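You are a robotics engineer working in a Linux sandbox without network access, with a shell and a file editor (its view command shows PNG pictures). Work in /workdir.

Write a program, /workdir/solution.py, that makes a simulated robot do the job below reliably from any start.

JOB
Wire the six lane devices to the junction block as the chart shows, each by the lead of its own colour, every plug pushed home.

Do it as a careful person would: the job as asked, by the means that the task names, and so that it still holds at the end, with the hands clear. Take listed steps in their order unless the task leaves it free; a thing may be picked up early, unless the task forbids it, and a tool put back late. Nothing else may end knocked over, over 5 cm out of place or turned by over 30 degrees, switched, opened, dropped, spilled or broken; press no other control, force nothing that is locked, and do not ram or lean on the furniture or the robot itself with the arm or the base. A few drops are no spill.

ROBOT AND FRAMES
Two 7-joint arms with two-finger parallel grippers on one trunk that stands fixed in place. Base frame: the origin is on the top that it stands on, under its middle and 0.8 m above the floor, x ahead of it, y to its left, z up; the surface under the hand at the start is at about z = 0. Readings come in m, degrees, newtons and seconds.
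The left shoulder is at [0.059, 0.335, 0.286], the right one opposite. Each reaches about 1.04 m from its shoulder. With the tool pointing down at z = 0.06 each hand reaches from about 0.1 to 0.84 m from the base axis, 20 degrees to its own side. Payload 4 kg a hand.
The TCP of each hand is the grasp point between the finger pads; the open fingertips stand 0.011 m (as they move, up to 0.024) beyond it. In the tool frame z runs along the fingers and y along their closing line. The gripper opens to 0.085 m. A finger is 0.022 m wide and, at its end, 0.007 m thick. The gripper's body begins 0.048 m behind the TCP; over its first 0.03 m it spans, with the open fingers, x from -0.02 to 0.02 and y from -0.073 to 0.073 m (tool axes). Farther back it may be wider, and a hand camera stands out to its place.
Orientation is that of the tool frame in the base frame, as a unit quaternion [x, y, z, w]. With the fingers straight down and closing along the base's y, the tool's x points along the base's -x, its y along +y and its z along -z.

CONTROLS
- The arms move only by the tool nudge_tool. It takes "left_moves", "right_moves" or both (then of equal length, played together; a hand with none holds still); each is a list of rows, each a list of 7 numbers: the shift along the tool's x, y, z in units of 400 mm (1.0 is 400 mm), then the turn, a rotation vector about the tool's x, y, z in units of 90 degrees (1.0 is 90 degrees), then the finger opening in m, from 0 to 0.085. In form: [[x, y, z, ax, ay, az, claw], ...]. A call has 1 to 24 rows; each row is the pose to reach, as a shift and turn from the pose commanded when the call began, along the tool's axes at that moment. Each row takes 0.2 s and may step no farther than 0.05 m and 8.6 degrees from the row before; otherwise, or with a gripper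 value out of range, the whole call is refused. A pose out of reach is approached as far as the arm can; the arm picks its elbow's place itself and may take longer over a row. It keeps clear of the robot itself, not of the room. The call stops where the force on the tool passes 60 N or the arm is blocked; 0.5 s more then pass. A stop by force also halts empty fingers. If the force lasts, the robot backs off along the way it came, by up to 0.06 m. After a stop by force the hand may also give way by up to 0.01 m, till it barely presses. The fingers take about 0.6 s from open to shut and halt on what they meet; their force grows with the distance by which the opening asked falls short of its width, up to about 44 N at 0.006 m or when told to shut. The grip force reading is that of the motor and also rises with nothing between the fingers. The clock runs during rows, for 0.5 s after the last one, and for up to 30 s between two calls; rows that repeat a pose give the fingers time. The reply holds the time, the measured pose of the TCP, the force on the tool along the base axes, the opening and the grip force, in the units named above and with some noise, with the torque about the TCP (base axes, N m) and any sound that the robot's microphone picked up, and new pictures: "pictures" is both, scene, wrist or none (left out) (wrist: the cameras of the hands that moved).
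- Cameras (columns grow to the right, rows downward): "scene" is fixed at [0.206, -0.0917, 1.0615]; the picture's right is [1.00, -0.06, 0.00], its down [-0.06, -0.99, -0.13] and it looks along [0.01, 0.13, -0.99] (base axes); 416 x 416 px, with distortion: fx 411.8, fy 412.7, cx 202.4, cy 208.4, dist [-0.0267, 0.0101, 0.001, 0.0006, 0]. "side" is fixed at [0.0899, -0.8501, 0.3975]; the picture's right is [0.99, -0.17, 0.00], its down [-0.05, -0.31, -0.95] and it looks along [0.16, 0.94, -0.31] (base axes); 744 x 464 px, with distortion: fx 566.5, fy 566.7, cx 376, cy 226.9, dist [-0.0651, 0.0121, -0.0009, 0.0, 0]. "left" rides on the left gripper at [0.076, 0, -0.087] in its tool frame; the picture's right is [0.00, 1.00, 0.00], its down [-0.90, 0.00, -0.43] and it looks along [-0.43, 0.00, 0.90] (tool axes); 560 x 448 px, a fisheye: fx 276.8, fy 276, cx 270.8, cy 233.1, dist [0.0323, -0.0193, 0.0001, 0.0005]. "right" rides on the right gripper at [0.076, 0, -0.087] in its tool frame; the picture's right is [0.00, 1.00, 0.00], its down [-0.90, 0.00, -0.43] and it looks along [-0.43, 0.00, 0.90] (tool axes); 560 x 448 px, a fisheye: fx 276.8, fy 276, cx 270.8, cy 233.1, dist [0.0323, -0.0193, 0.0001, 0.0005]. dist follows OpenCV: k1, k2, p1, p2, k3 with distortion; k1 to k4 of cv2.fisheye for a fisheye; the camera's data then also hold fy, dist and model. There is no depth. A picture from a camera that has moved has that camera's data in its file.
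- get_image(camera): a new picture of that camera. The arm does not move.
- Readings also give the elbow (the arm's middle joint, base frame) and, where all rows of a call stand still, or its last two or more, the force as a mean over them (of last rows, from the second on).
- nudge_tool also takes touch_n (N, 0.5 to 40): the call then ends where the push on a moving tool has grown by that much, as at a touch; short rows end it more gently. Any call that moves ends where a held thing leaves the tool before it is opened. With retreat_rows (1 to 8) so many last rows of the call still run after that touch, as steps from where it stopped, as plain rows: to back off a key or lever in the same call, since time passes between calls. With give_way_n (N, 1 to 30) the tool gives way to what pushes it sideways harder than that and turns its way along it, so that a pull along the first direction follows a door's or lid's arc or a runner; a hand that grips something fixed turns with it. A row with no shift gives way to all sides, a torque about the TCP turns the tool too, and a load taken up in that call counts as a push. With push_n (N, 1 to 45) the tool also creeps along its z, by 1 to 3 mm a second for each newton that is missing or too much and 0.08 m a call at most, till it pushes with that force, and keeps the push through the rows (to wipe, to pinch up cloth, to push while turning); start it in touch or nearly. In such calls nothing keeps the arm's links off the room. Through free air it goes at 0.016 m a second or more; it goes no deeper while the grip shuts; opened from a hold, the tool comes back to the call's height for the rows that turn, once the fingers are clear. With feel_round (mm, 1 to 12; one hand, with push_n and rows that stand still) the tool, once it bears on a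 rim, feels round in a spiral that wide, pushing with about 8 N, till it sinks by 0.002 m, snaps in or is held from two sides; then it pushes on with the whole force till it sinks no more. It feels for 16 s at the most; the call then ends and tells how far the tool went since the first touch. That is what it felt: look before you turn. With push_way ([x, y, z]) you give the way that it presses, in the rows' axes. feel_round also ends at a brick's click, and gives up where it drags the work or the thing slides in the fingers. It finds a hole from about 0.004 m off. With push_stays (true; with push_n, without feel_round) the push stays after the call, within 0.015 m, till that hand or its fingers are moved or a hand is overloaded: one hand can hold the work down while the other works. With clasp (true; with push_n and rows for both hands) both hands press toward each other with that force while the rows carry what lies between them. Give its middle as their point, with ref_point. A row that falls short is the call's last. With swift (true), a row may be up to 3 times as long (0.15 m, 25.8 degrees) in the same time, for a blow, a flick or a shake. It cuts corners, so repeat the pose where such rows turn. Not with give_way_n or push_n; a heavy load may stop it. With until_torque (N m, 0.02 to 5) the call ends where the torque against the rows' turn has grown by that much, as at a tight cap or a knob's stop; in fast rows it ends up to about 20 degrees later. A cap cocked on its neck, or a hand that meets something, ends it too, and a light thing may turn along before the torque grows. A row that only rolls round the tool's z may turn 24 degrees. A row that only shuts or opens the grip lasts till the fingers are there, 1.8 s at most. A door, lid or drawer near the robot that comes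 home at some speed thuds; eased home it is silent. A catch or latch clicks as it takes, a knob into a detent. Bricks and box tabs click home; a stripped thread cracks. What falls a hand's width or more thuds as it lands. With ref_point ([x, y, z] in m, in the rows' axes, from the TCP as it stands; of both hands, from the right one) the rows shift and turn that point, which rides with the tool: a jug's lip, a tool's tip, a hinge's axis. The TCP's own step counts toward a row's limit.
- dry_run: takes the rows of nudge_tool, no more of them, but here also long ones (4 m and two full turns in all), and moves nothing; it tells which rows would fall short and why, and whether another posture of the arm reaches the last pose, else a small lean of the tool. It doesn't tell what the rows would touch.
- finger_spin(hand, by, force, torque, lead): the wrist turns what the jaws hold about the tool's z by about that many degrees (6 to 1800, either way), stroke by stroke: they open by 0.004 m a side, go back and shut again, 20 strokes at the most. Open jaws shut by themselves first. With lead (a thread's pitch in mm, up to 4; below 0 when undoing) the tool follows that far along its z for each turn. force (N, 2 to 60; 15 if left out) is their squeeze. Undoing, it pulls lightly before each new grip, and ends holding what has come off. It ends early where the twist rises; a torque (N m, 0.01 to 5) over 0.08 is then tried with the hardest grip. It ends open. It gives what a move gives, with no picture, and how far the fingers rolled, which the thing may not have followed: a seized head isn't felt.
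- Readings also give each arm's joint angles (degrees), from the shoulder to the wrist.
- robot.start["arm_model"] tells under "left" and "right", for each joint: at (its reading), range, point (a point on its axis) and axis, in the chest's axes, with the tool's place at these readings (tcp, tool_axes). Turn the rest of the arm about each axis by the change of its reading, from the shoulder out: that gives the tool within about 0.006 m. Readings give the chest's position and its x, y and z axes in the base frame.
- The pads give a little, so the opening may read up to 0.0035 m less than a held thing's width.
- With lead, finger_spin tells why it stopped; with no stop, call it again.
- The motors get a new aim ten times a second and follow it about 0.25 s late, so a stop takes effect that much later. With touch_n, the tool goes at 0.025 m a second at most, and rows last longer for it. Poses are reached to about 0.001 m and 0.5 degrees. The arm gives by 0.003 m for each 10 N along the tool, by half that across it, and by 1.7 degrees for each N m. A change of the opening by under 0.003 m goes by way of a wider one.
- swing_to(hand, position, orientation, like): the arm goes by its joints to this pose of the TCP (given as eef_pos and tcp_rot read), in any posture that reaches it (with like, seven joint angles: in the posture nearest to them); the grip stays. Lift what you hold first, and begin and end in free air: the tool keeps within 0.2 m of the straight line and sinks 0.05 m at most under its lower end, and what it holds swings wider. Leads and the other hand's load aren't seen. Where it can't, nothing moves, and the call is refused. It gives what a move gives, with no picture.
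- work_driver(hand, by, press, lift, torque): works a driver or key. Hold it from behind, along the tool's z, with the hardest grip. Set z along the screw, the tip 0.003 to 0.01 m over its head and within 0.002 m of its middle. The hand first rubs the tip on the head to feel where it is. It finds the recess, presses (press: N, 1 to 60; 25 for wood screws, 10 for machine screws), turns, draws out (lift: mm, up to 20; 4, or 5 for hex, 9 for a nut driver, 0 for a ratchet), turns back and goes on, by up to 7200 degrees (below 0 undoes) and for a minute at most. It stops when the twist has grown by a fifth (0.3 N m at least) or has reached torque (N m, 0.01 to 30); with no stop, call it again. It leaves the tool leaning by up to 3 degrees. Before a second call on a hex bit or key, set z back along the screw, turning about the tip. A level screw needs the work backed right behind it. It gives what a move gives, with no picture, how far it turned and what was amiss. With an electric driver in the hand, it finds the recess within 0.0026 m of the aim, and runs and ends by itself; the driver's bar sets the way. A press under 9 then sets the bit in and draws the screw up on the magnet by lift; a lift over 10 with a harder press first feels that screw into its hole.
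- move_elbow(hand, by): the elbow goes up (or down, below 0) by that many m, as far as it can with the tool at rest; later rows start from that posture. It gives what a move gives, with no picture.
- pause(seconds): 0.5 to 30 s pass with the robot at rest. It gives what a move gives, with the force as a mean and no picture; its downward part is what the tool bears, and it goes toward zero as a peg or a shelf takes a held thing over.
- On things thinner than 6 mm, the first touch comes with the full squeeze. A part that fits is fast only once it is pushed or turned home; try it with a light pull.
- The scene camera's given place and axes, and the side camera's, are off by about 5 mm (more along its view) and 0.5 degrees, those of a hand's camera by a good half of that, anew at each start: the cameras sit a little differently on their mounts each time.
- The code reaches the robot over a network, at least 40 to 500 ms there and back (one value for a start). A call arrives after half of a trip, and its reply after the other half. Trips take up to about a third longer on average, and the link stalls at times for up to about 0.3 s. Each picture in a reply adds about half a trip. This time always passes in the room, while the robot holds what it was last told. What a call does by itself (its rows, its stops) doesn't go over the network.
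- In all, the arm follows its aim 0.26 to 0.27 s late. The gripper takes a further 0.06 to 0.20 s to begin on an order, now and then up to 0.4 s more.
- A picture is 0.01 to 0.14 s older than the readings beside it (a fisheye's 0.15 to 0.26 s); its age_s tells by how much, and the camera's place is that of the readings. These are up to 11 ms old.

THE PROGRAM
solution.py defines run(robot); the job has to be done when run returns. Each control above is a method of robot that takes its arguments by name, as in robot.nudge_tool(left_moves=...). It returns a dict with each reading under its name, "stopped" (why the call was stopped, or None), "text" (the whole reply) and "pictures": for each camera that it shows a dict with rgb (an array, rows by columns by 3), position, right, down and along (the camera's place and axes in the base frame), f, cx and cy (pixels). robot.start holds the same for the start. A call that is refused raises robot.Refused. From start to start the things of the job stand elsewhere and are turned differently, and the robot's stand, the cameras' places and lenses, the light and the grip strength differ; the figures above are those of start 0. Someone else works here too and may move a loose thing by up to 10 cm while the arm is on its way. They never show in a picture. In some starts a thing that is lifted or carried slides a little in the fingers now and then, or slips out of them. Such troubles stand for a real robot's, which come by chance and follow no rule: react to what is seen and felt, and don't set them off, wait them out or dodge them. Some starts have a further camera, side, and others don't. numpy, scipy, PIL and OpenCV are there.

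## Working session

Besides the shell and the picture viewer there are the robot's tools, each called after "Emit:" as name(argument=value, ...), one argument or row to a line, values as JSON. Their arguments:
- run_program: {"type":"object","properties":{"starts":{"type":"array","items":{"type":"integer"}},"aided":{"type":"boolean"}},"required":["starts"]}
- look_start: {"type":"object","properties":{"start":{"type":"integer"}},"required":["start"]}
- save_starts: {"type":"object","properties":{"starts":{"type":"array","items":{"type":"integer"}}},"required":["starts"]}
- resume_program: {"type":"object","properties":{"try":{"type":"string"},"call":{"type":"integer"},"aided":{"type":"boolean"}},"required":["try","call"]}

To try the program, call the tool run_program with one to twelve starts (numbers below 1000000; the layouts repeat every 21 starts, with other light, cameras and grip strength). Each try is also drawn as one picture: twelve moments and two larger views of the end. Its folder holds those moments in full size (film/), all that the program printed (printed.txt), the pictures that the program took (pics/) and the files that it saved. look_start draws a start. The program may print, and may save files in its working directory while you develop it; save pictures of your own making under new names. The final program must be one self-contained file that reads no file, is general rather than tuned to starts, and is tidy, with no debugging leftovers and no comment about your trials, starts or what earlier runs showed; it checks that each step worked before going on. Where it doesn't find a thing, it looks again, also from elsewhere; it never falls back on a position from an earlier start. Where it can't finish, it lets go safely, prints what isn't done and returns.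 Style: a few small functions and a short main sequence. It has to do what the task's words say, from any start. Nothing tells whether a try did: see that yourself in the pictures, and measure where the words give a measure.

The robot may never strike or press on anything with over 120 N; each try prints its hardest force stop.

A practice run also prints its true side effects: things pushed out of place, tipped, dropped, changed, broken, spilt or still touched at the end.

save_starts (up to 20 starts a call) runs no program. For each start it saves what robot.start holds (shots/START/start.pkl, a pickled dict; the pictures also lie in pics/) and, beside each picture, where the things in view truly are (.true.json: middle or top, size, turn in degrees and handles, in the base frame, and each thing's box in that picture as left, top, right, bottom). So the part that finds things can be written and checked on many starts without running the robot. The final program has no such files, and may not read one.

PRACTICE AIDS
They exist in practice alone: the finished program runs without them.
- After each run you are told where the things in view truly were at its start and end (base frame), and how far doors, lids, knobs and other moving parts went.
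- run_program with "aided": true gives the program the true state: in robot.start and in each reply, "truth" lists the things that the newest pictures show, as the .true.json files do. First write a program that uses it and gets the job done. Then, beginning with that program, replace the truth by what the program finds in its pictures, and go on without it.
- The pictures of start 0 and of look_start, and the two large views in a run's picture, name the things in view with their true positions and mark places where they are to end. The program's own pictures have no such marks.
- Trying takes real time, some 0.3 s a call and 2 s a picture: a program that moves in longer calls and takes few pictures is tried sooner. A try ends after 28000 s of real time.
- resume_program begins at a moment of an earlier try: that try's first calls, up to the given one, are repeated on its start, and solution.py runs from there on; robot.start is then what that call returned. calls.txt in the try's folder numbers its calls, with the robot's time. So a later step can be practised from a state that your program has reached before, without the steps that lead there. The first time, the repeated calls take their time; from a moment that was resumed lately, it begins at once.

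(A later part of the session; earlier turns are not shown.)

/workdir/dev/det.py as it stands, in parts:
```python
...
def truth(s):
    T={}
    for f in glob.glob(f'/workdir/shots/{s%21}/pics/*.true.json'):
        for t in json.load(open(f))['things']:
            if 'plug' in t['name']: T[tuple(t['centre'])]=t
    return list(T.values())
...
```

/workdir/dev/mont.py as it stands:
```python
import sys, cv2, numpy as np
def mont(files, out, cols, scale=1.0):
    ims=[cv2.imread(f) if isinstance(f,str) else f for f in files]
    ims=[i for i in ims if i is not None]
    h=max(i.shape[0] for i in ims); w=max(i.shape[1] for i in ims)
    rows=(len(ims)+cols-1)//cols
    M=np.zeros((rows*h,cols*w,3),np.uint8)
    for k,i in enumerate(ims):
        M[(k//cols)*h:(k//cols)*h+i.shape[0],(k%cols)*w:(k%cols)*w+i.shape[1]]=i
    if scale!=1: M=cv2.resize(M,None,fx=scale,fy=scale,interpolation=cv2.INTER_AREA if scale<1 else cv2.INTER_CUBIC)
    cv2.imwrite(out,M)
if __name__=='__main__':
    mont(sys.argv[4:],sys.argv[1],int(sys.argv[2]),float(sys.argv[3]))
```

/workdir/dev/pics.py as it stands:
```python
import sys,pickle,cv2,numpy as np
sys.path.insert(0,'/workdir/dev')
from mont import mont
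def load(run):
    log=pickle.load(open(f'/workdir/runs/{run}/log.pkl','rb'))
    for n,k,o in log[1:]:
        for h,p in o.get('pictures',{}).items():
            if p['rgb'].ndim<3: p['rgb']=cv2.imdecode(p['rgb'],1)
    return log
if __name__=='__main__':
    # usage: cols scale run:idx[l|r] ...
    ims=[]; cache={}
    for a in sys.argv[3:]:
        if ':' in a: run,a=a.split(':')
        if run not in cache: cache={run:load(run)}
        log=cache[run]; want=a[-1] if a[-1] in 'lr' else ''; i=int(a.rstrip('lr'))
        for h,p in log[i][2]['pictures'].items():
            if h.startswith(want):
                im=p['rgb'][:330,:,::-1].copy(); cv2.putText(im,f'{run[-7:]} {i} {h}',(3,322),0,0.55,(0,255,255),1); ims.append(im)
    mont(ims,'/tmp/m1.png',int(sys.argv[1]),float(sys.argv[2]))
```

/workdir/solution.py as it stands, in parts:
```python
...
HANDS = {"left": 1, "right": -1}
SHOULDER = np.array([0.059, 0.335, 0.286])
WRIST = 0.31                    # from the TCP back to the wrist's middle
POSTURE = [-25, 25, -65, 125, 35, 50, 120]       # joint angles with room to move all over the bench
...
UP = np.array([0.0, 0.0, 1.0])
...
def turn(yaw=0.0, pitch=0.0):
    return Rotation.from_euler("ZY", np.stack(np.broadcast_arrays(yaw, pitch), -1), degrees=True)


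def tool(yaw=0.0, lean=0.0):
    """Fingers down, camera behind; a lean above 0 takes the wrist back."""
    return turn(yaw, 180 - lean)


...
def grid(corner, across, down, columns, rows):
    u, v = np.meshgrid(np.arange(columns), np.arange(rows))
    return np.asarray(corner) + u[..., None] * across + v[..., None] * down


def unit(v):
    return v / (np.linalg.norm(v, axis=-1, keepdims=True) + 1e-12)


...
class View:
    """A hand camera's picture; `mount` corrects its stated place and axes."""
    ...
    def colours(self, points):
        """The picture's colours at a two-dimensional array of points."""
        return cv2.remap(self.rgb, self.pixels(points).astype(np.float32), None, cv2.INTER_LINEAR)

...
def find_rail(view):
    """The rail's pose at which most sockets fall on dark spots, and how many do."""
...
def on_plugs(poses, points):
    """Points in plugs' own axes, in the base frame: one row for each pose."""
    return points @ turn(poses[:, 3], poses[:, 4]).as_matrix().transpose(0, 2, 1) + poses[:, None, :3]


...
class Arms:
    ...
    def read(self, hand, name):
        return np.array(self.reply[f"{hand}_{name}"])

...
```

```bash
cd /workdir; python3 - <<'E'
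import sys,json,pickle,numpy as np,cv2
sys.path.insert(0,'.')
from solution import *
R=pickle.load(open('dev/rails.pkl','rb'))
log=pickle.load(open('runs/006_start12/log.pkl','rb'))
print([find_rail(View(log[2][2]['pictures'][h])) for h in HANDS])
R[12]=max((find_rail(View(log[2][2]['pictures'][h])) for h in HANDS),key=lambda f:f[0])[1]
def ray(s,uv):
    j=json.load(open(f'shots/{s}/pics/000_side.json'))
    K=np.array([[j['f'],0,j['cx']],[0,j['fy'],j['cy']],[0,0,1]]); q=cv2.undistortPoints(np.array([[uv]],float),K,np.array(j['dist']))[0,0]
    d=np.r_[q,1]@np.array([j['right'],j['down'],j['along']]); return np.array(j['position'])-[R[s][0],R[s][1],0],d/np.linalg.norm(d)
for obs in ([(15,(133,90)),(16,(118,0)),(12,(310,288))],[(15,(178,168)),(16,(143,73)),(12,(332,325))]):
    A=0;b=0;rs=[ray(*o) for o in obs]
    for p,d in rs: M=np.eye(3)-np.outer(d,d); A=A+M; b=b+M@p
    x=np.linalg.solve(A,b); print(x,[np.linalg.norm(np.cross(x-p,d)).round(3) for p,d in rs])
im=cv2.imread('shots/12/pics/000_side.png'); cv2.imwrite('/tmp/m1.png',cv2.resize(im[150:464,100:450],None,fx=2.5,fy=2.5,interpolation=cv2.INTER_CUBIC))
E
```

```text
[(np.float32(1.8198814), array([0.56 , 0.175, 0.   ])), (np.float32(10.054549), array([ 0.395, -0.146,  0.   ]))]
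[-0.3555  0.521   0.7803] [np.float64(0.001), np.float64(0.004), np.float64(0.004)]
[-0.3996  0.5304  0.7335] [np.float64(0.004), np.float64(0.002), np.float64(0.004)]
```

View /tmp/m1.png

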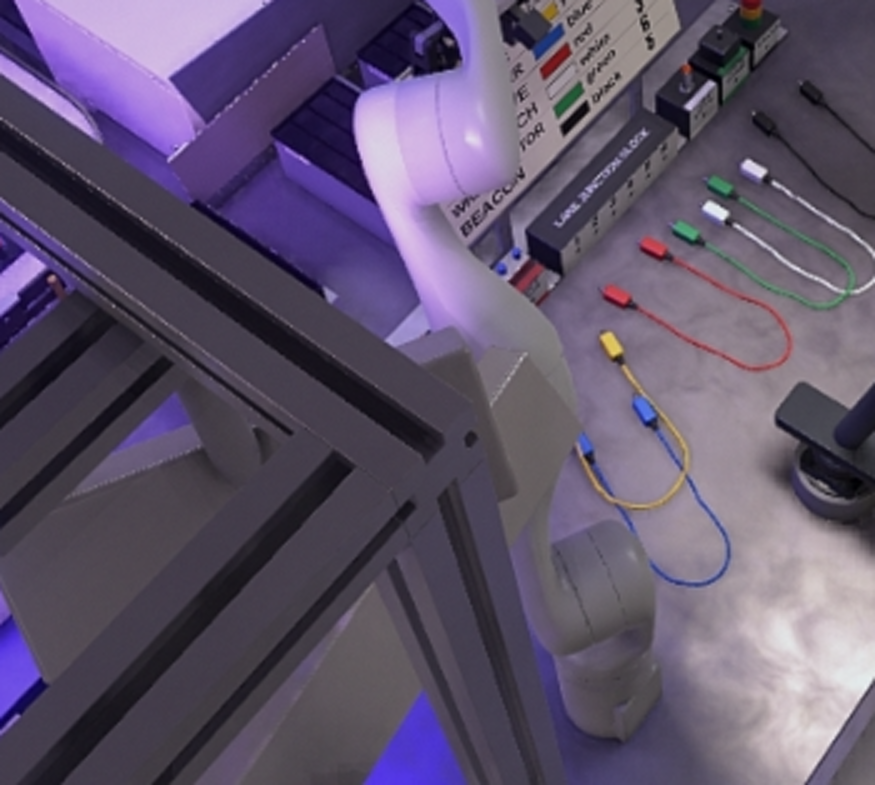

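```bash
cd /workdir; cat > dev/elbow.py <<'E'
import sys,pickle,numpy as np
from scipy.spatial.transform import Rotation
np.set_printoptions(precision=2,suppress=True,linewidth=200)
S=np.array([0.059,0.335,0.286])
def info(o,rail):
    E=np.array(o['left_elbow']); T=np.array(o['left_eef_pos']); W=T-Rotation.from_quat(o['left_tcp_rot']).apply([0,0,0.31])
    a=(W-S)/np.linalg.norm(W-S); up=np.array([0,0,1.])-a*a[2]; up/=np.linalg.norm(up); left=np.cross(up,a)
    sw=np.degrees(np.arctan2((E-S)@left,(E-S)@up))
    t=np.linspace(0,1,30)[:,None]; P=np.vstack([S+t*(E-S),E+t*(W-E)])-[rail[0],rail[1],0]
    lo=np.array([-0.41,0.52,0.70]); hi=np.array([-0.31,1.5,0.8])
    d=np.linalg.norm(np.maximum(np.maximum(lo-P,P-hi),0),axis=1).min()
    return d,sw,E-[rail[0],rail[1],0],T-[rail[0],rail[1],0]
if __name__=='__main__':
  for run,rail,idx in [('008_start25',(0.5,-0.04),list(range(0,15))+[30,31,32,50,69,82,84,92,98,100,129,138,165,175]),('008_start21',(0.4,-0.04),list(range(0,17))+[18,28,34,36,106,109]),('006_start12',(0.395,-0.146),range(0,4)),('006_start16',(0.5,-0.04),range(0,9))]:
    log=pickle.load(open(f'/workdir/runs/{run}/log.pkl','rb'))
    for i in idx:
        if i>=len(log): break
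        n,k,o=log[i]
        if 'left_elbow' in o:
            d,sw,E,T=info(o,rail); print(run[-7:],i,n[:5],f'd={d:.3f} sw={sw:.0f}',E,T,np.round(o['left_joint angles']).astype(int),'BLOCK' if 'blocked' in (o['stopped'] or '') else '')
E
python3 dev/elbow.py
```

```text
start25 0 start d=0.145 sw=18 [-0.28  0.38  0.68] [-0.06  0.17  0.29] [ -1  22 -41  88  15  75 139] 
start25 1 swing d=0.077 sw=20 [-0.35  0.44  0.69] [-0.14  0.24  0.2 ] [-33  16 -72 123  30  48 123] 
start25 2 swing d=0.082 sw=19 [-0.35  0.44  0.69] [-0.14  0.24  0.2 ] [-32  17 -72 123  30  48 122] 
start25 3 nudge d=0.117 sw=14 [-0.36  0.4   0.69] [-0.16  0.22  0.17] [-17  13 -62 132  40  36 105] 
start25 4 nudge d=0.211 sw=26 [-0.19  0.37  0.62] [-0.06  0.17  0.08] [  2  38 -43 118  60  38  93] 
start25 5 nudge d=0.192 sw=33 [-0.17  0.43  0.6 ] [-0.07  0.2   0.07] [-12  42 -52 120  60  39 125] 
start25 6 nudge d=0.214 sw=23 [-0.19  0.36  0.62] [-0.07  0.2   0.07] [  3  38 -37 116  49  39  76] 
start25 7 nudge d=0.210 sw=34 [-0.15  0.45  0.58] [-0.05  0.24  0.06] [-14  46 -50 111  49  47 117] 
start25 8 nudge d=0.140 sw=34 [-0.22  0.44  0.63] [-0.06  0.2   0.2 ] [-15  35 -62 100  33  66 124] 
start25 9 swing d=0.181 sw=-11 [-0.51  0.37  0.7 ] [-0.08  0.2   0.38] [ -6 -10 -40 110  18  50 137] 
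start25 11 swing d=0.146 sw=19 [-0.26  0.39  0.67] [-0.06  0.2   0.2 ] [ -4  26 -40 100  19  60 137] 
start25 12 nudge d=0.170 sw=22 [-0.23  0.38  0.65] [-0.06  0.18  0.2 ] [ -2  31 -40  94  18  66 137] 
start25 14 nudge d=0.062 sw=14 [-0.44  0.45  0.7 ] [-0.17  0.52  0.25] [-86  12 -66 112  13  64 175] 
start25 30 nudge d=0.045 sw=19 [-0.43  0.48  0.69] [-0.15  0.47  0.24] [-78  16 -73 114  18  64 160] BLOCK
start25 31 nudge d=0.043 sw=19 [-0.44  0.48  0.69] [-0.16  0.48  0.24] [-82  16 -73 113  17  64 163] BLOCK
start25 32 nudge d=0.045 sw=19 [-0.42  0.48  0.69] [-0.16  0.45  0.24] [-75  16 -72 114  17  65 158] BLOCK
start25 50 nudge d=0.026 sw=29 [-0.42  0.53  0.68] [-0.15  0.46  0.24] [-80  23 -83 113  25  67 150] BLOCK
start25 69 nudge d=0.030 sw=30 [-0.42  0.53  0.67] [-0.15  0.46  0.24] [-80  23 -83 113  25  67 150] BLOCK
start25 82 nudge d=0.041 sw=36 [-0.39  0.56  0.66] [-0.14  0.43  0.23] [-72  29 -85 113  30  70 140] BLOCK
start25 84 nudge d=0.275 sw=46 [-0.11  0.39  0.55] [-0.04  0.11  0.1 ] [ -2  52 -61  96  51  64 126] 
start25 92 nudge d=0.285 sw=42 [-0.1   0.41  0.53] [-0.02  0.17  0.05] [ -6  56 -54  96  49  59 114] 
start25 98 nudge d=0.181 sw=42 [-0.18  0.44  0.61] [-0.06  0.18  0.2 ] [-14  41 -66  94  35  73 121] 
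start25 100 nudge d=0.192 sw=35 [-0.17  0.42  0.61] [-0.1   0.18  0.11] [ -8  41 -56 112  44  52 101] 
start25 129 nudge d=0.134 sw=22 [-0.24  0.41  0.66] [-0.14  0.25  0.11] [-12  29 -46 124  33  39  74] 
start25 138 nudge d=0.221 sw=40 [-0.15  0.51  0.55] [-0.02  0.31  0.05] [-25  51 -53 105  49  53 129] 
start25 165 nudge d=0.088 sw=18 [-0.27  0.45  0.67] [-0.12  0.33  0.1 ] [-23  26 -39 126  28  37  74] 
start25 175 nudge d=0.246 sw=38 [-0.12  0.45  0.55] [-0.02  0.24  0.05] [-12  51 -49 101  46  55 123] 
start21 0 start d=0.151 sw=1 [-0.32  0.37  0.7 ] [-0.06  0.2   0.37] [ 14   2 -17  93   1  85 148] 
start21 1 swing d=0.104 sw=20 [-0.25  0.44  0.69] [-0.04  0.24  0.2 ] [-32  17 -71 123  30  48 122] 
start21 2 swing d=0.104 sw=20 [-0.25  0.44  0.69] [-0.04  0.24  0.2 ] [-32  17 -71 123  30  48 122] 
start21 3 nudge d=0.127 sw=15 [-0.25  0.41  0.7 ] [-0.06  0.22  0.17] [-19  14 -64 132  40  37 105] 
start21 4 nudge d=0.256 sw=23 [-0.13  0.34  0.65] [-0.06  0.17  0.08] [ 10  31 -43 132  65  33  74] 
start21 5 nudge d=0.240 sw=28 [-0.11  0.39  0.64] [-0.07  0.2   0.07] [ -4  34 -51 135  67  30 104] 
start21 6 nudge d=0.257 sw=20 [-0.13  0.34  0.65] [-0.07  0.2   0.07] [ 11  31 -38 131  54  33  58] 
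start21 7 nudge d=0.249 sw=31 [-0.09  0.43  0.61] [-0.05  0.24  0.06] [-12  39 -51 128  53  37 102] 
start21 8 nudge d=0.152 sw=30 [-0.18  0.45  0.67] [-0.06  0.2   0.2 ] [-23  26 -73 116  29  59 117] 
start21 9 swing d=0.142 sw=-24 [-0.49  0.41  0.68] [-0.08  0.2   0.38] [ 11 -21 -32 116  14  57 131] 
start21 11 swing d=0.155 sw=28 [-0.18  0.44  0.67] [-0.06  0.2   0.2 ] [-21  24 -69 115  27  58 119] 
start21 12 nudge d=0.190 sw=31 [-0.15  0.43  0.66] [-0.06  0.18  0.2 ] [-15  29 -66 110  26  64 118] 
start21 14 nudge d=0.025 sw=31 [-0.36  0.53  0.67] [-0.07  0.52  0.25] [-94  23 -86 112  26  69 158] BLOCK
start21 15 nudge d=0.022 sw=30 [-0.36  0.53  0.68] [-0.07  0.51  0.25] [-93  23 -87 112  26  69 158] BLOCK
start21 16 nudge d=0.125 sw=34 [-0.2   0.51  0.65] [-0.1  0.3  0.2] [-41  30 -74 116  21  70 136] 
start21 18 nudge d=0.190 sw=28 [-0.15  0.42  0.66] [-0.12  0.23  0.11] [-13  28 -61 134  42  39 113] 
start21 28 nudge d=0.234 sw=31 [-0.09  0.49  0.61] [-0.02  0.31  0.05] [-24  41 -48 124  48  39 123] 
start21 34 nudge d=0.182 sw=30 [-0.15  0.43  0.66] [-0.06  0.18  0.2 ] [-15  28 -65 110  24  64 120] 
start21 36 nudge d=0.293 sw=37 [-0.06  0.36  0.6 ] [-0.04  0.11  0.11] [  3  42 -58 112  45  53 124] 
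start21 106 nudge d=0.028 sw=31 [-0.35  0.54  0.67] [-0.06  0.51  0.24] [-90  24 -85 113  27  67 156] BLOCK
start21 109 nudge d=0.152 sw=17 [-0.19  0.44  0.68] [-0.06  0.31  0.1 ] [-21  24 -42 131  29  34  76] 
start12 0 start d=0.216 sw=17 [-0.14  0.38  0.65] [0.06 0.14 0.37] [ 28  31 -24  54  12  97 132] 
start12 1 nudge d=0.034 sw=-1 [-0.36  0.49  0.71] [-0.08  0.35  0.37] [  4  -3 -20  97  -1  86 156] 
start12 2 nudge d=0.035 sw=-1 [-0.36  0.48  0.71] [-0.07  0.35  0.35] [  4  -3 -21 100   0  82 155] BLOCK
start16 0 start d=0.112 sw=43 [-0.23  0.5   0.62] [-0.01  0.28  0.28] [-29  37 -73  86  35  83 135] 
start16 1 nudge d=0.043 sw=26 [-0.36  0.48  0.69] [-0.18  0.24  0.28] [-49  19 -94 110  20  72 128] 
start16 2 nudge d=0.112 sw=11 [-0.39  0.41  0.7 ] [-0.18  0.24  0.17] [-30   9 -73 137  41  33 104] 
start16 3 nudge d=0.217 sw=30 [-0.17  0.38  0.61] [-0.06  0.17  0.08] [ -1  40 -48 118  63  41  90] 
start16 4 nudge d=0.214 sw=27 [-0.18  0.38  0.61] [-0.07  0.2   0.07] [  0  40 -42 116  53  43  72] 
start16 5 nudge d=0.202 sw=34 [-0.16  0.42  0.6 ] [-0.07  0.2   0.07] [-10  43 -53 119  62  42 106] 
start16 6 nudge d=0.216 sw=39 [-0.15  0.47  0.57] [-0.05  0.24  0.06] [-16  48 -54 111  52  50 114] 
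start16 7 nudge d=0.153 sw=39 [-0.2   0.45  0.62] [-0.05  0.2   0.2 ] [-17  38 -65  98  37  68 122] 
start16 8 nudge d=0.047 sw=20 [-0.4   0.47  0.69] [-0.08  0.2   0.38] [ -62   16 -119  109   48   65  109] 
```

Emit:
save_starts(
  starts=[22,23,24,26,27,28,29,30,31,32,33,34,35,36,37,38,39,40,41,57],
)

```text
shots/22: start.pkl, pics/000_scene.true.json, pics/000_right.true.json, pics/000_left.true.json, pics/000_side.true.json
shots/23: start.pkl, pics/000_scene.true.json, pics/000_right.true.json, pics/000_left.true.json, pics/000_side.true.json
shots/24: start.pkl, pics/000_scene.true.json, pics/000_right.true.json, pics/000_left.true.json, pics/000_side.true.json
shots/26: start.pkl, pics/000_scene.true.json, pics/000_right.true.json, pics/000_left.true.json, pics/000_side.true.json
shots/27: start.pkl, pics/000_scene.true.json, pics/000_right.true.json, pics/000_left.true.json, pics/000_side.true.json
shots/28: start.pkl, pics/000_scene.true.json, pics/000_right.true.json, pics/000_left.true.json, pics/000_side.true.json
shots/29: start.pkl, pics/000_scene.true.json, pics/000_right.true.json, pics/000_left.true.json, pics/000_side.true.json
shots/30: start.pkl, pics/000_scene.true.json, pics/000_right.true.json, pics/000_left.true.json, pics/000_side.true.json
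shots/31: start.pkl, pics/000_scene.true.json, pics/000_right.true.json, pics/000_left.true.json, pics/000_side.true.json
shots/32: start.pkl, pics/000_scene.true.json, pics/000_right.true.json, pics/000_left.true.json, pics/000_side.true.json
shots/33: start.pkl, pics/000_scene.true.json, pics/000_right.true.json, pics/000_left.true.json, pics/000_side.true.json
shots/34: start.pkl, pics/000_scene.true.json, pics/000_right.true.json, pics/000_left.true.json, pics/000_side.true.json
shots/35: start.pkl, pics/000_scene.true.json, pics/000_right.true.json, pics/000_left.true.json, pics/000_side.true.json
shots/36: start.pkl, pics/000_scene.true.json, pics/000_right.true.json, pics/000_left.true.json, pics/000_side.true.json
shots/37: start.pkl, pics/000_scene.true.json, pics/000_right.true.json, pics/000_left.true.json, pics/000_side.true.json
shots/38: start.pkl, pics/000_scene.true.json, pics/000_right.true.json, pics/000_left.true.json, pics/000_side.true.json
shots/39: start.pkl, pics/000_scene.true.json, pics/000_right.true.json, pics/000_left.true.json, pics/000_side.true.json
shots/40: start.pkl, pics/000_scene.true.json, pics/000_right.true.json, pics/000_left.true.json, pics/000_side.true.json
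shots/41: start.pkl, pics/000_scene.true.json, pics/000_right.true.json, pics/000_left.true.json, pics/000_side.true.json
shots/57: start.pkl, pics/000_scene.true.json, pics/000_right.true.json, pics/000_left.true.json, pics/000_side.true.json
```

```bash
cd /workdir; cat > dev/zone.py <<'E'
import sys,re,ast; sys.path.insert(0,'/workdir/dev'); sys.path.insert(0,'/workdir')
from solution import *
from pics import load
from mont import mont
array=np.array
def hovers(run):
    log=load(run); T=open(f'/workdir/runs/{run}/trace.txt').read().split('\n')
    m=re.search(r'survey \[(.*?)\] (\{.*\})',T[0]); rail=np.array(m[1].split(),float); mounts=eval(m[2])
    for l in T:
        m=re.match(r'\[(\d+) \d+s\] hover (\[\(.*)',l)
        if m:
            i=int(m[1]); pose=np.array(max(eval(m[2]),key=lambda p:p[1])[0]); (h,p),=log[i][2]['pictures'].items()
            yield i,View(p,mounts[h]),pose,rail
def cords(view,points):
    image=np.sqrt(cv2.GaussianBlur(view.colours(points),(0,0),0.7)+4)
    disk=cv2.getStructuringElement(cv2.MORPH_ELLIPSE,(9,9))
    thin=np.maximum(*(cv2.morphologyEx(image,op,disk) for op in (cv2.MORPH_TOPHAT,cv2.MORPH_BLACKHAT)))
    return thin.max(2)
if __name__=='__main__':
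  ims=[]
  for run in sys.argv[1:]:
    for i,v,pose,rail in hovers(run):
        pts=on_plugs(pose[None],grid([-0.09,-0.05,0.002],[0,0.001,0],[0.001,0,0],101,161).reshape(-1,3)).reshape(161,101,3)
        a=v.colours(pts).astype(np.uint8)[:,:,::-1].copy(); c=cords(v,pts)
        b=cv2.applyColorMap(np.clip(c*64,0,255).astype(np.uint8),cv2.COLORMAP_JET)
        cv2.putText(a,str(i),(2,12),0,0.45,(0,0,255),1)
        ims.append(np.vstack([a,b]))
  mont(ims,'/tmp/m1.png',14,1.15)
E
python3 dev/zone.py 008_start25 008_start21
```

```text
(no output)
```

View /tmp/m1.png

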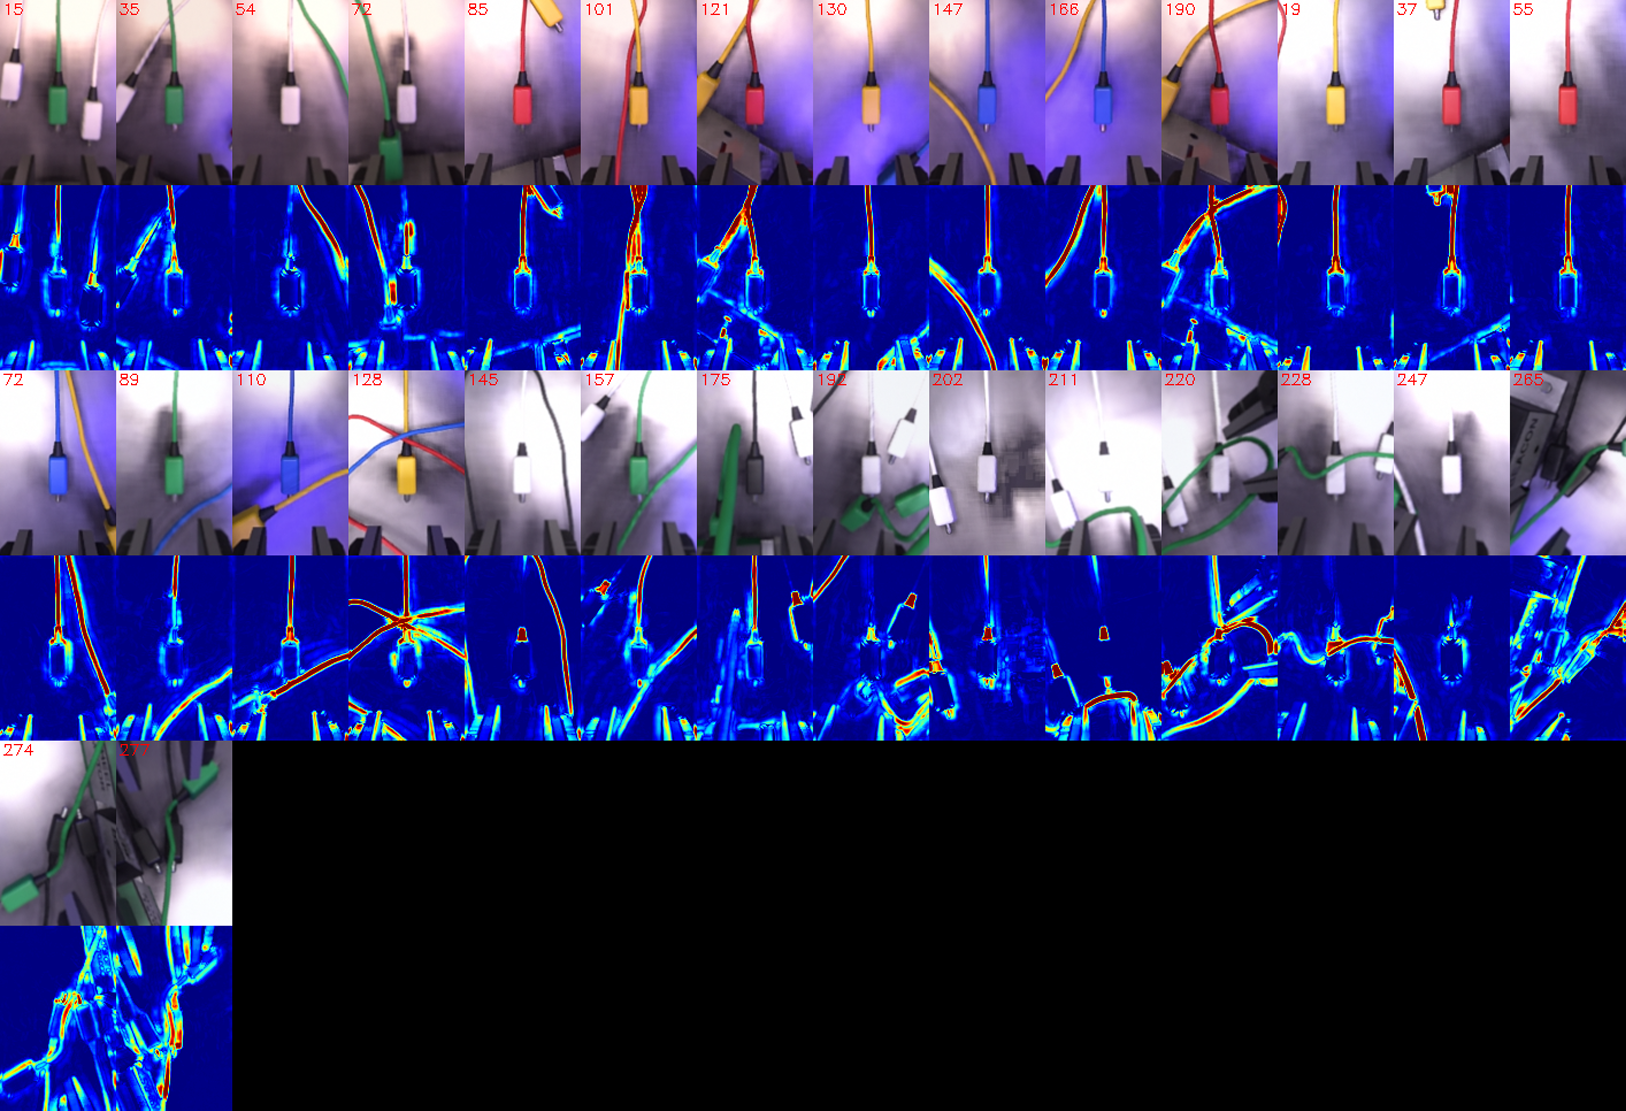

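```bash
cd /workdir; python3 - <<'E'
s=open('dev/zone.py').read()
a=s.index('def cords'); b=s.index("if __name__")
s=s[:a]+'''def cords(view,points):
    image=np.log(view.colours(points)+40)
    bend=cv2.GaussianBlur(image,(0,0),1.2)-cv2.GaussianBlur(image,(0,0),2.4)
    grey=bend.mean(2,keepdims=True)
    return np.linalg.norm(3*bend-2*grey,axis=-1)*20
'''+s[b:]
open('dev/zone.py','w').write(s)
E
python3 dev/zone.py 008_start25 008_start21; python3 - <<'E'
import pickle,sys,numpy as np,glob
sys.path.insert(0,'/workdir/dev')
from elbow import info
R=pickle.load(open('/workdir/dev/rails.pkl','rb'))
fix={0:(0.4,-0.04),2:(0.4,-0.04),3:(0.4,-0.04),5:(0.45,-0.09),12:(0.395,-0.146),20:(0.45,-0.04)}
for s in sorted(int(f.split('/')[-1]) for f in glob.glob('/workdir/shots/*')):
    st=pickle.load(open(f'/workdir/shots/{s}/start.pkl','rb'))
    if s>20 or st['right_joint angles'][1]<3:
        d,sw,E,T=info(st,fix.get(s%21,R[s%21])); print(s,s%21,f'{d:.2f} {sw:.0f}',np.round(st['left_joint angles'][:4]).astype(int),np.round(st['left_eef_pos'],2),np.round(st['right_joint angles'][:4]).astype(int),np.round(st['right_eef_pos'],2))
E
```

```text
8 8 0.22 10 [ 28  26 -15  63] [0.46 0.04 0.36] [123 -30  76  98] [ 0.38 -0.26  0.35]
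13 13 0.16 10 [ 20  22 -20  73] [0.45 0.08 0.34] [122 -31  75 100] [ 0.38 -0.26  0.34]
22 1 0.14 20 [-25  22 -49  86] [0.47 0.27 0.31] [  9  24 -31  86] [ 0.45 -0.11  0.27]
23 2 0.17 7 [ 17  10 -24  88] [0.36 0.1  0.35] [-23  32 -63  81] [ 0.5  -0.22  0.3 ]
24 3 0.12 26 [-26  20 -65  87] [0.42 0.19 0.35] [-11  17 -46  86] [ 0.43 -0.17  0.34]
26 5 0.10 17 [ -8  20 -43  95] [0.43 0.17 0.27] [-41  32 -78  87] [ 0.46 -0.28  0.32]
27 6 0.14 12 [ -6  15 -37  89] [0.42 0.18 0.32] [-13  15 -47  82] [ 0.42 -0.18  0.37]
28 7 0.15 21 [-22  22 -48  81] [0.48 0.26 0.34] [ 10  24 -30  84] [ 0.45 -0.1   0.28]
29 8 0.14 7 [ 21  13 -24  82] [0.37 0.08 0.36] [-43  36 -85  89] [ 0.46 -0.29  0.31]
30 9 0.14 14 [ -7  17 -39  93] [0.42 0.18 0.3 ] [-30  22 -72  87] [ 0.41 -0.2   0.35]
31 10 0.12 14 [  5  21 -32  87] [0.44 0.12 0.29] [-30  29 -66  81] [ 0.48 -0.25  0.33]
32 11 0.13 11 [ -9  14 -36  98] [0.41 0.2  0.28] [-37  19 -75  88] [ 0.4  -0.22  0.36]
33 12 0.19 4 [35 27 -4 59] [0.46 0.02 0.37] [118 -39  77  96] [ 0.42 -0.34  0.33]
34 13 0.13 17 [  3  23 -36  89] [0.44 0.12 0.27] [-38  32 -74  88] [ 0.47 -0.27  0.3 ]
35 14 0.15 5 [ 15   8 -23  88] [0.36 0.12 0.37] [-33  34 -74  84] [ 0.48 -0.25  0.31]
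36 15 0.17 12 [-12  15 -42  94] [0.42 0.19 0.3 ] [  4  21 -36  80] [ 0.44 -0.12  0.33]
37 16 0.16 10 [  9  17 -25  81] [0.44 0.14 0.34] [-35  20 -74  88] [ 0.41 -0.21  0.35]
38 17 0.13 10 [  9  18 -25  81] [0.44 0.14 0.34] [-18  15 -51  85] [ 0.42 -0.2   0.36]
39 18 0.11 16 [  0  20 -37  86] [0.44 0.14 0.31] [-42  39 -84  92] [ 0.46 -0.28  0.28]
40 19 0.12 31 [-46  24 -72  84] [0.45 0.31 0.36] [  0  21 -37  92] [ 0.44 -0.15  0.27]
41 20 0.18 18 [  5  23 -36  85] [0.44 0.12 0.29] [-26  29 -61  83] [ 0.49 -0.24  0.31]
57 15 0.19 5 [  1  10 -22  89] [0.41 0.21 0.35] [  8  23 -32  83] [ 0.45 -0.11  0.3 ]
```

View /tmp/m1.png

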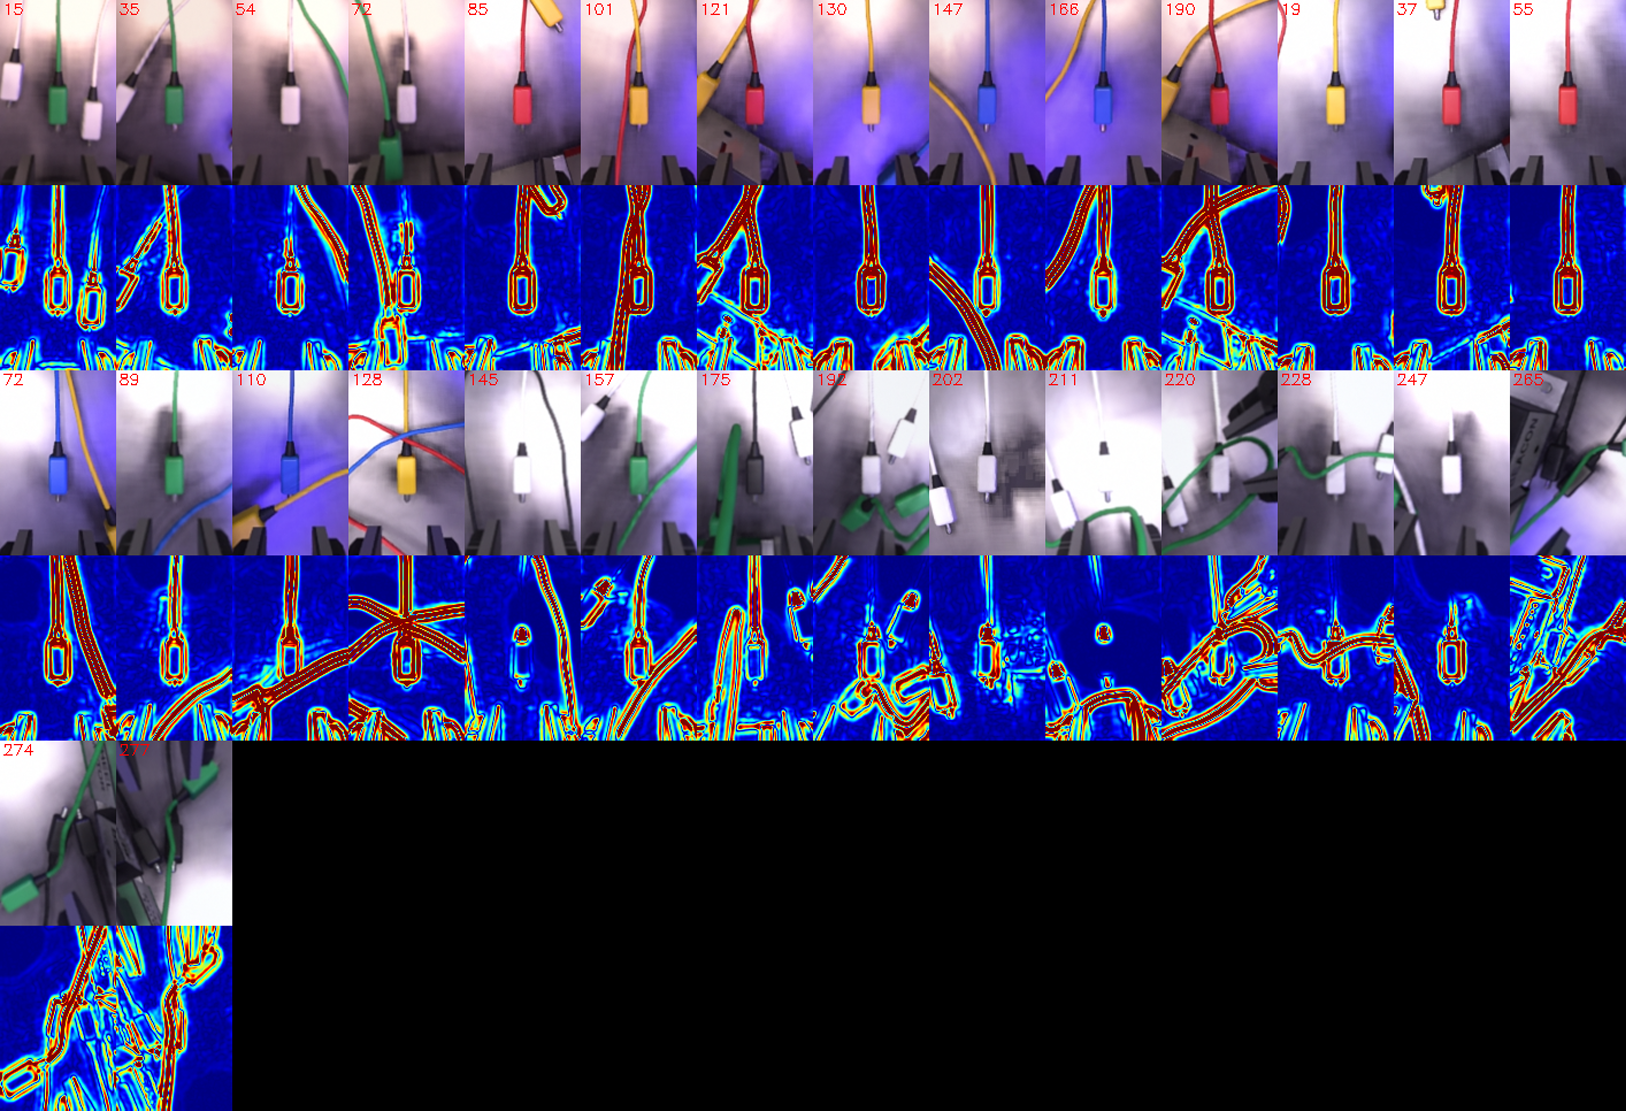

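```bash
cd /workdir; cat > dev/kin.py <<'E'
import pickle,sys,numpy as np,glob
from scipy.spatial.transform import Rotation
from scipy.optimize import least_squares
sys.path.insert(0,'/workdir')
from solution import tool,POSTURE
np.set_printoptions(precision=2,suppress=True,linewidth=200)
R=pickle.load(open('/workdir/dev/rails.pkl','rb'))
RAIL={s:tuple(R[s][:2]) for s in R}; RAIL.update({0:(0.4,-0.04),2:(0.4,-0.04),3:(0.4,0.01),5:(0.45,-0.09),12:(0.395,-0.146),20:(0.45,-0.04)})
def fk(m,q):
    P=np.vstack([m['point'],m['tcp']]); A=np.array(m['axis']); T=np.array(m['tool_axes']).T
    for i in range(7):
        r=Rotation.from_rotvec(A[i]/np.linalg.norm(A[i])*(q[i]-m['at'][i]),degrees=True).as_matrix()
        P[i+1:]=(P[i+1:]-P[i])@r.T+P[i]; A[i+1:]=A[i+1:]@r.T; T=r@T
    return P+[0,0,0.286],T
def ik(m,p,rot,like=POSTURE):
    def f(q):
        P,T=fk(m,q); return np.r_[(P[-1]-p)*100,(Rotation.from_matrix(T)*rot.inv()).as_rotvec()*30,(q-like)*0.002]
    return least_squares(f,np.array(like,float)).x
def lamp(P,rail):
    t=np.linspace(0,1,20)[:,None]; Q=np.vstack([P[1]+t*(P[3]-P[1]),P[3]+t*(P[5]-P[3])])-[*rail,0]
    return np.linalg.norm(np.maximum(np.maximum([-0.41,0.52,0.70]-Q,Q-[-0.31,1.5,0.8]),0),axis=1).min()
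def chart(P,rail):
    t=np.linspace(0,1,20)[:,None]; Q=P[5]+t*(P[7]-P[5])-[*rail,0]
    z=np.linspace(0.1,0.35,20); C=np.c_[0.065+(z-0.105)*0.3,z]
    return np.linalg.norm(Q[:,None,::2]-C,axis=-1).min()
if __name__=='__main__':
  for s in sorted(int(f.split('/')[-1]) for f in glob.glob('/workdir/shots/*')):
    st=pickle.load(open(f'/workdir/shots/{s}/start.pkl','rb')); out=[]
    for h,y in (('left',0.08),('right',-0.22)):
        m=st['arm_model'][h]; q0=np.array(m['at']); q1=ik(m,np.array([0.34,y,0.17]),tool(0,12))
        path=[fk(m,q0+t*(q1-q0))[0] for t in np.linspace(0,1,15)]
        out.append(f"{h[0]} q1={q0[0]:.0f} lamp {min(lamp(P,RAIL[s%21]) for P in path):.3f} chart {chart(path[0],RAIL[s%21]):.2f}>{min(chart(P,RAIL[s%21]) for P in path):.2f} zmin {min(P[7,2] for P in path):.2f}")
    print(s,*out)
  print(q1)
E
python3 dev/kin.py
```

```text
0 l q1=-6 lamp 0.147 chart 0.10>0.10 zmin 0.17 r q1=-31 lamp 0.738 chart 0.12>0.11 zmin 0.17
1 l q1=-39 lamp 0.114 chart 0.09>0.09 zmin 0.17 r q1=28 lamp 0.647 chart 0.21>0.16 zmin 0.17
2 l q1=2 lamp 0.160 chart 0.10>0.10 zmin 0.17 r q1=-34 lamp 0.753 chart 0.06>0.06 zmin 0.17
3 l q1=-14 lamp 0.201 chart 0.10>0.09 zmin 0.17 r q1=-32 lamp 0.788 chart 0.12>0.11 zmin 0.17
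4 l q1=-5 lamp 0.125 chart 0.18>0.18 zmin 0.17 r q1=-19 lamp 0.724 chart 0.11>0.11 zmin 0.17
5 l q1=8 lamp 0.119 chart 0.14>0.14 zmin 0.17 r q1=-37 lamp 0.682 chart 0.18>0.16 zmin 0.17
6 l q1=-5 lamp 0.144 chart 0.14>0.14 zmin 0.17 r q1=-11 lamp 0.713 chart 0.17>0.15 zmin 0.17
7 l q1=-32 lamp 0.123 chart 0.16>0.15 zmin 0.17 r q1=-11 lamp 0.762 chart 0.14>0.14 zmin 0.17
8 l q1=28 lamp 0.179 chart 0.08>0.07 zmin 0.17 r q1=123 lamp 0.622 chart 0.15>0.12 zmin 0.17
9 l q1=3 lamp 0.153 chart 0.15>0.14 zmin 0.17 r q1=-10 lamp 0.718 chart 0.15>0.14 zmin 0.17
10 l q1=15 lamp 0.123 chart 0.16>0.16 zmin 0.17 r q1=-28 lamp 0.683 chart 0.14>0.14 zmin 0.17
11 l q1=18 lamp 0.166 chart 0.27>0.22 zmin 0.17 r q1=-26 lamp 0.732 chart 0.13>0.13 zmin 0.17
12 l q1=28 lamp 0.158 chart 0.08>0.07 zmin 0.17 r q1=27 lamp 0.653 chart 0.08>0.08 zmin 0.17
13 l q1=20 lamp 0.146 chart 0.12>0.12 zmin 0.17 r q1=122 lamp 0.611 chart 0.19>0.17 zmin 0.17
14 l q1=21 lamp 0.166 chart 0.27>0.22 zmin 0.17 r q1=-31 lamp 0.735 chart 0.09>0.09 zmin 0.17
15 l q1=129 lamp 0.041 chart 0.25>0.22 zmin 0.17 r q1=20 lamp 0.658 chart 0.27>0.22 zmin 0.17
16 l q1=-29 lamp 0.112 chart 0.12>0.12 zmin 0.17 r q1=-27 lamp 0.710 chart 0.22>0.20 zmin 0.17
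17 l q1=-3 lamp 0.096 chart 0.15>0.14 zmin 0.17 r q1=-16 lamp 0.681 chart 0.15>0.14 zmin 0.17
18 l q1=6 lamp 0.118 chart 0.14>0.14 zmin 0.17 r q1=-30 lamp 0.673 chart 0.17>0.15 zmin 0.17
19 l q1=-12 lamp 0.184 chart 0.12>0.10 zmin 0.17 r q1=9 lamp 0.714 chart 0.19>0.12 zmin 0.17
20 l q1=14 lamp 0.186 chart 0.12>0.12 zmin 0.17 r q1=-32 lamp 0.743 chart 0.09>0.09 zmin 0.17
22 l q1=-25 lamp 0.139 chart 0.10>0.10 zmin 0.17 r q1=9 lamp 0.714 chart 0.11>0.11 zmin 0.17
23 l q1=17 lamp 0.169 chart 0.17>0.13 zmin 0.17 r q1=-23 lamp 0.753 chart 0.03>0.03 zmin 0.17
24 l q1=-26 lamp 0.161 chart 0.12>0.10 zmin 0.17 r q1=-11 lamp 0.780 chart 0.10>0.10 zmin 0.17
26 l q1=-8 lamp 0.097 chart 0.13>0.13 zmin 0.17 r q1=-41 lamp 0.698 chart 0.11>0.11 zmin 0.17
27 l q1=-6 lamp 0.136 chart 0.16>0.15 zmin 0.17 r q1=-13 lamp 0.716 chart 0.18>0.16 zmin 0.17
28 l q1=-22 lamp 0.149 chart 0.10>0.10 zmin 0.17 r q1=10 lamp 0.709 chart 0.11>0.11 zmin 0.17
29 l q1=21 lamp 0.138 chart 0.17>0.12 zmin 0.17 r q1=-43 lamp 0.710 chart 0.06>0.06 zmin 0.17
30 l q1=-7 lamp 0.137 chart 0.14>0.14 zmin 0.17 r q1=-30 lamp 0.723 chart 0.17>0.15 zmin 0.17
31 l q1=5 lamp 0.115 chart 0.17>0.17 zmin 0.17 r q1=-30 lamp 0.685 chart 0.14>0.14 zmin 0.17
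32 l q1=-9 lamp 0.131 chart 0.20>0.20 zmin 0.17 r q1=-37 lamp 0.717 chart 0.23>0.21 zmin 0.17
33 l q1=35 lamp 0.158 chart 0.08>0.07 zmin 0.17 r q1=118 lamp 0.584 chart 0.10>0.10 zmin 0.17
34 l q1=3 lamp 0.133 chart 0.11>0.11 zmin 0.17 r q1=-37 lamp 0.695 chart 0.09>0.09 zmin 0.17
35 l q1=15 lamp 0.157 chart 0.28>0.22 zmin 0.17 r q1=-33 lamp 0.728 chart 0.14>0.14 zmin 0.17
36 l q1=-12 lamp 0.168 chart 0.20>0.20 zmin 0.17 r q1=4 lamp 0.700 chart 0.18>0.18 zmin 0.17
37 l q1=9 lamp 0.164 chart 0.19>0.19 zmin 0.17 r q1=-35 lamp 0.713 chart 0.22>0.20 zmin 0.17
38 l q1=9 lamp 0.125 chart 0.14>0.13 zmin 0.17 r q1=-18 lamp 0.680 chart 0.16>0.15 zmin 0.17
39 l q1=0 lamp 0.111 chart 0.13>0.13 zmin 0.17 r q1=-42 lamp 0.698 chart 0.10>0.10 zmin 0.17
40 l q1=-45 lamp 0.113 chart 0.09>0.07 zmin 0.17 r q1=-0 lamp 0.771 chart 0.07>0.07 zmin 0.17
41 l q1=5 lamp 0.177 chart 0.12>0.12 zmin 0.17 r q1=-26 lamp 0.742 chart 0.09>0.09 zmin 0.17
57 l q1=1 lamp 0.192 chart 0.22>0.20 zmin 0.17 r q1=8 lamp 0.691 chart 0.17>0.17 zmin 0.17
[-33.76  14.14 -69.63 132.11  34.04  37.53 119.52]
```

```bash
cd /workdir; cat > /tmp/l.py <<'E'
import sys; sys.path.insert(0,'/workdir/dev')
from kin import *
from det import truth
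from solution import *
def clear(position,orientation,rail):
    arm=position-orientation.apply([0,0,WRIST])-SHOULDER; d=np.linalg.norm(arm); a=arm/d
    along=(0.4208**2-0.3143**2+d*d)/(2*d); out=np.sqrt(0.4208**2-along**2)
    up=unit(UP-a*a[2]); E=SHOULDER+along*a+out*Rotation.from_rotvec(np.outer([-15,-25,-35],a),degrees=True).apply(up)
    E=E-[*rail,0]
    return np.linalg.norm(np.maximum(np.maximum([-0.41,0.52,0.70]-E,E-[-0.31,1.5,0.8]),0),axis=1).min(),d
for s in range(21):
    t=max(truth(s),key=lambda t:t['centre'][1]); p=np.array([*t['centre'][:2],0.008]); yaw=t['yaw']+90; r=RAIL[s]
    eye=p+turn(yaw).apply([-0.064,0,0.185]); o=[]
    for lean in (0,-15):
        R_=tool(yaw,lean); o.append(clear(eye-R_.apply([0.076,0,-0.087]),R_,r))
    o+= [clear(p+[0,0,z-0.008],tool(yaw),r) for z in (0.03,0.065,0.085)]
    F=[clear(np.array([r[0]+x,r[1]+y,z]),tool(0,l),r)[0] for x,y,z,l in [(-0.06,0.18,0.2,-5),(-0.1,0.3,0.2,-15),(-0.13,0.12,0.2,-20),(-0.05,0.3,0.17,-10),(-0.05,0.31,0.1,0)]]
    print(s,r[0].__round__(2),r[1].__round__(2),p[:2],' '.join(f'{c:.3f}/{d:.2f}' for c,d in o),np.array(F))
E
python3 /tmp/l.py
```

```text
0 0.4 -0.04 [0.35 0.32] 0.141/0.33 0.206/0.37 0.221/0.30 0.178/0.31 0.155/0.32 [0.18 0.11 0.23 0.14 0.16]
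1 0.45 0.01 [0.41 0.37] 0.122/0.38 0.180/0.43 0.184/0.35 0.149/0.36 0.131/0.36 [0.17 0.1  0.23 0.13 0.14]
2 0.4 -0.04 [0.26 0.31] 0.087/0.25 0.145/0.29 0.214/0.21 0.149/0.22 0.115/0.23 [0.18 0.11 0.23 0.14 0.16]
3 0.4 0.01 [0.34 0.35] 0.126/0.32 0.193/0.35 0.205/0.28 0.161/0.29 0.138/0.30 [0.17 0.11 0.23 0.14 0.15]
4 0.5 -0.05 [0.38 0.34] 0.061/0.36 0.116/0.40 0.131/0.33 0.094/0.33 0.073/0.34 [0.16 0.1  0.22 0.13 0.13]
5 0.45 -0.09 [0.3  0.26] 0.077/0.30 0.126/0.33 0.177/0.26 0.126/0.27 0.099/0.28 [0.17 0.11 0.22 0.14 0.15]
6 0.46 -0.04 [0.35 0.29] 0.092/0.33 0.132/0.36 0.179/0.30 0.135/0.31 0.112/0.31 [0.17 0.1  0.22 0.13 0.14]
7 0.45 0.01 [0.36 0.37] 0.091/0.34 0.135/0.38 0.164/0.31 0.125/0.32 0.105/0.33 [0.17 0.1  0.23 0.13 0.14]
8 0.4 -0.09 [0.2  0.19] 0.123/0.25 0.161/0.26 0.257/0.21 0.192/0.23 0.158/0.23 [0.18 0.11 0.23 0.14 0.16]
9 0.45 -0.04 [0.33 0.32] 0.073/0.31 0.115/0.35 0.167/0.28 0.120/0.29 0.095/0.30 [0.17 0.1  0.23 0.13 0.14]
10 0.5 -0.09 [0.41 0.21] 0.125/0.41 0.169/0.45 0.188/0.38 0.156/0.38 0.138/0.39 [0.16 0.1  0.22 0.13 0.14]
11 0.5 -0.04 [0.34 0.3 ] 0.059/0.32 0.102/0.36 0.142/0.28 0.097/0.29 0.075/0.30 [0.17 0.1  0.22 0.13 0.13]
12 0.4 -0.15 [0.25 0.13] 0.148/0.31 0.204/0.35 0.238/0.28 0.191/0.29 0.166/0.30 [0.18 0.12 0.23 0.15 0.17]
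13 0.45 -0.1 [0.33 0.25] 0.098/0.32 0.163/0.36 0.184/0.29 0.138/0.29 0.113/0.30 [0.17 0.11 0.22 0.14 0.15]
14 0.5 -0.04 [0.33 0.23] 0.101/0.33 0.154/0.37 0.179/0.30 0.137/0.31 0.115/0.31 [0.17 0.1  0.22 0.13 0.13]
15 0.5 0.01 [0.37 0.35] 0.079/0.35 0.136/0.38 0.135/0.32 0.100/0.33 0.084/0.33 [0.16 0.1  0.22 0.13 0.13]
16 0.5 -0.04 [0.36 0.32] 0.057/0.34 0.116/0.38 0.132/0.30 0.090/0.31 0.069/0.32 [0.17 0.1  0.22 0.13 0.13]
17 0.45 -0.09 [0.32 0.29] 0.071/0.30 0.121/0.34 0.168/0.27 0.118/0.28 0.092/0.29 [0.17 0.11 0.22 0.14 0.15]
18 0.45 -0.09 [0.36 0.29] 0.092/0.34 0.155/0.39 0.172/0.31 0.129/0.32 0.106/0.32 [0.17 0.11 0.22 0.14 0.15]
19 0.4 0.01 [0.3  0.27] 0.155/0.29 0.193/0.32 0.256/0.25 0.206/0.26 0.179/0.27 [0.17 0.11 0.23 0.14 0.15]
20 0.45 -0.04 [0.41 0.32] 0.126/0.38 0.184/0.43 0.193/0.35 0.157/0.36 0.137/0.37 [0.17 0.1  0.23 0.13 0.14]
```

```bash
cd /workdir; python3 - <<'E'
import sys; sys.path.insert(0,'dev')
from pics import *
ims=[]
for run,h in (('008_start21','right'),('008_start25','left')):
    p=load(run)[12][2]['pictures'][h]; im=p['rgb'][:,:,::-1].copy()
    a=np.linspace(-1,1,201); d=np.interp(abs(a),[0,0.17,0.25,0.27,0.5,0.62,1.0],[0.55,0.55,0.3,0.1,0.1,0.28,0.4])
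    cv2.polylines(im,[np.c_[p['cx']+a*p['f'],p['cy']+d*p['fy']].astype(np.int32)],False,(0,255,255),1); ims.append(im)
mont(ims,'/tmp/m1.png',2,1.2)
E
```

```text
(no output)
```

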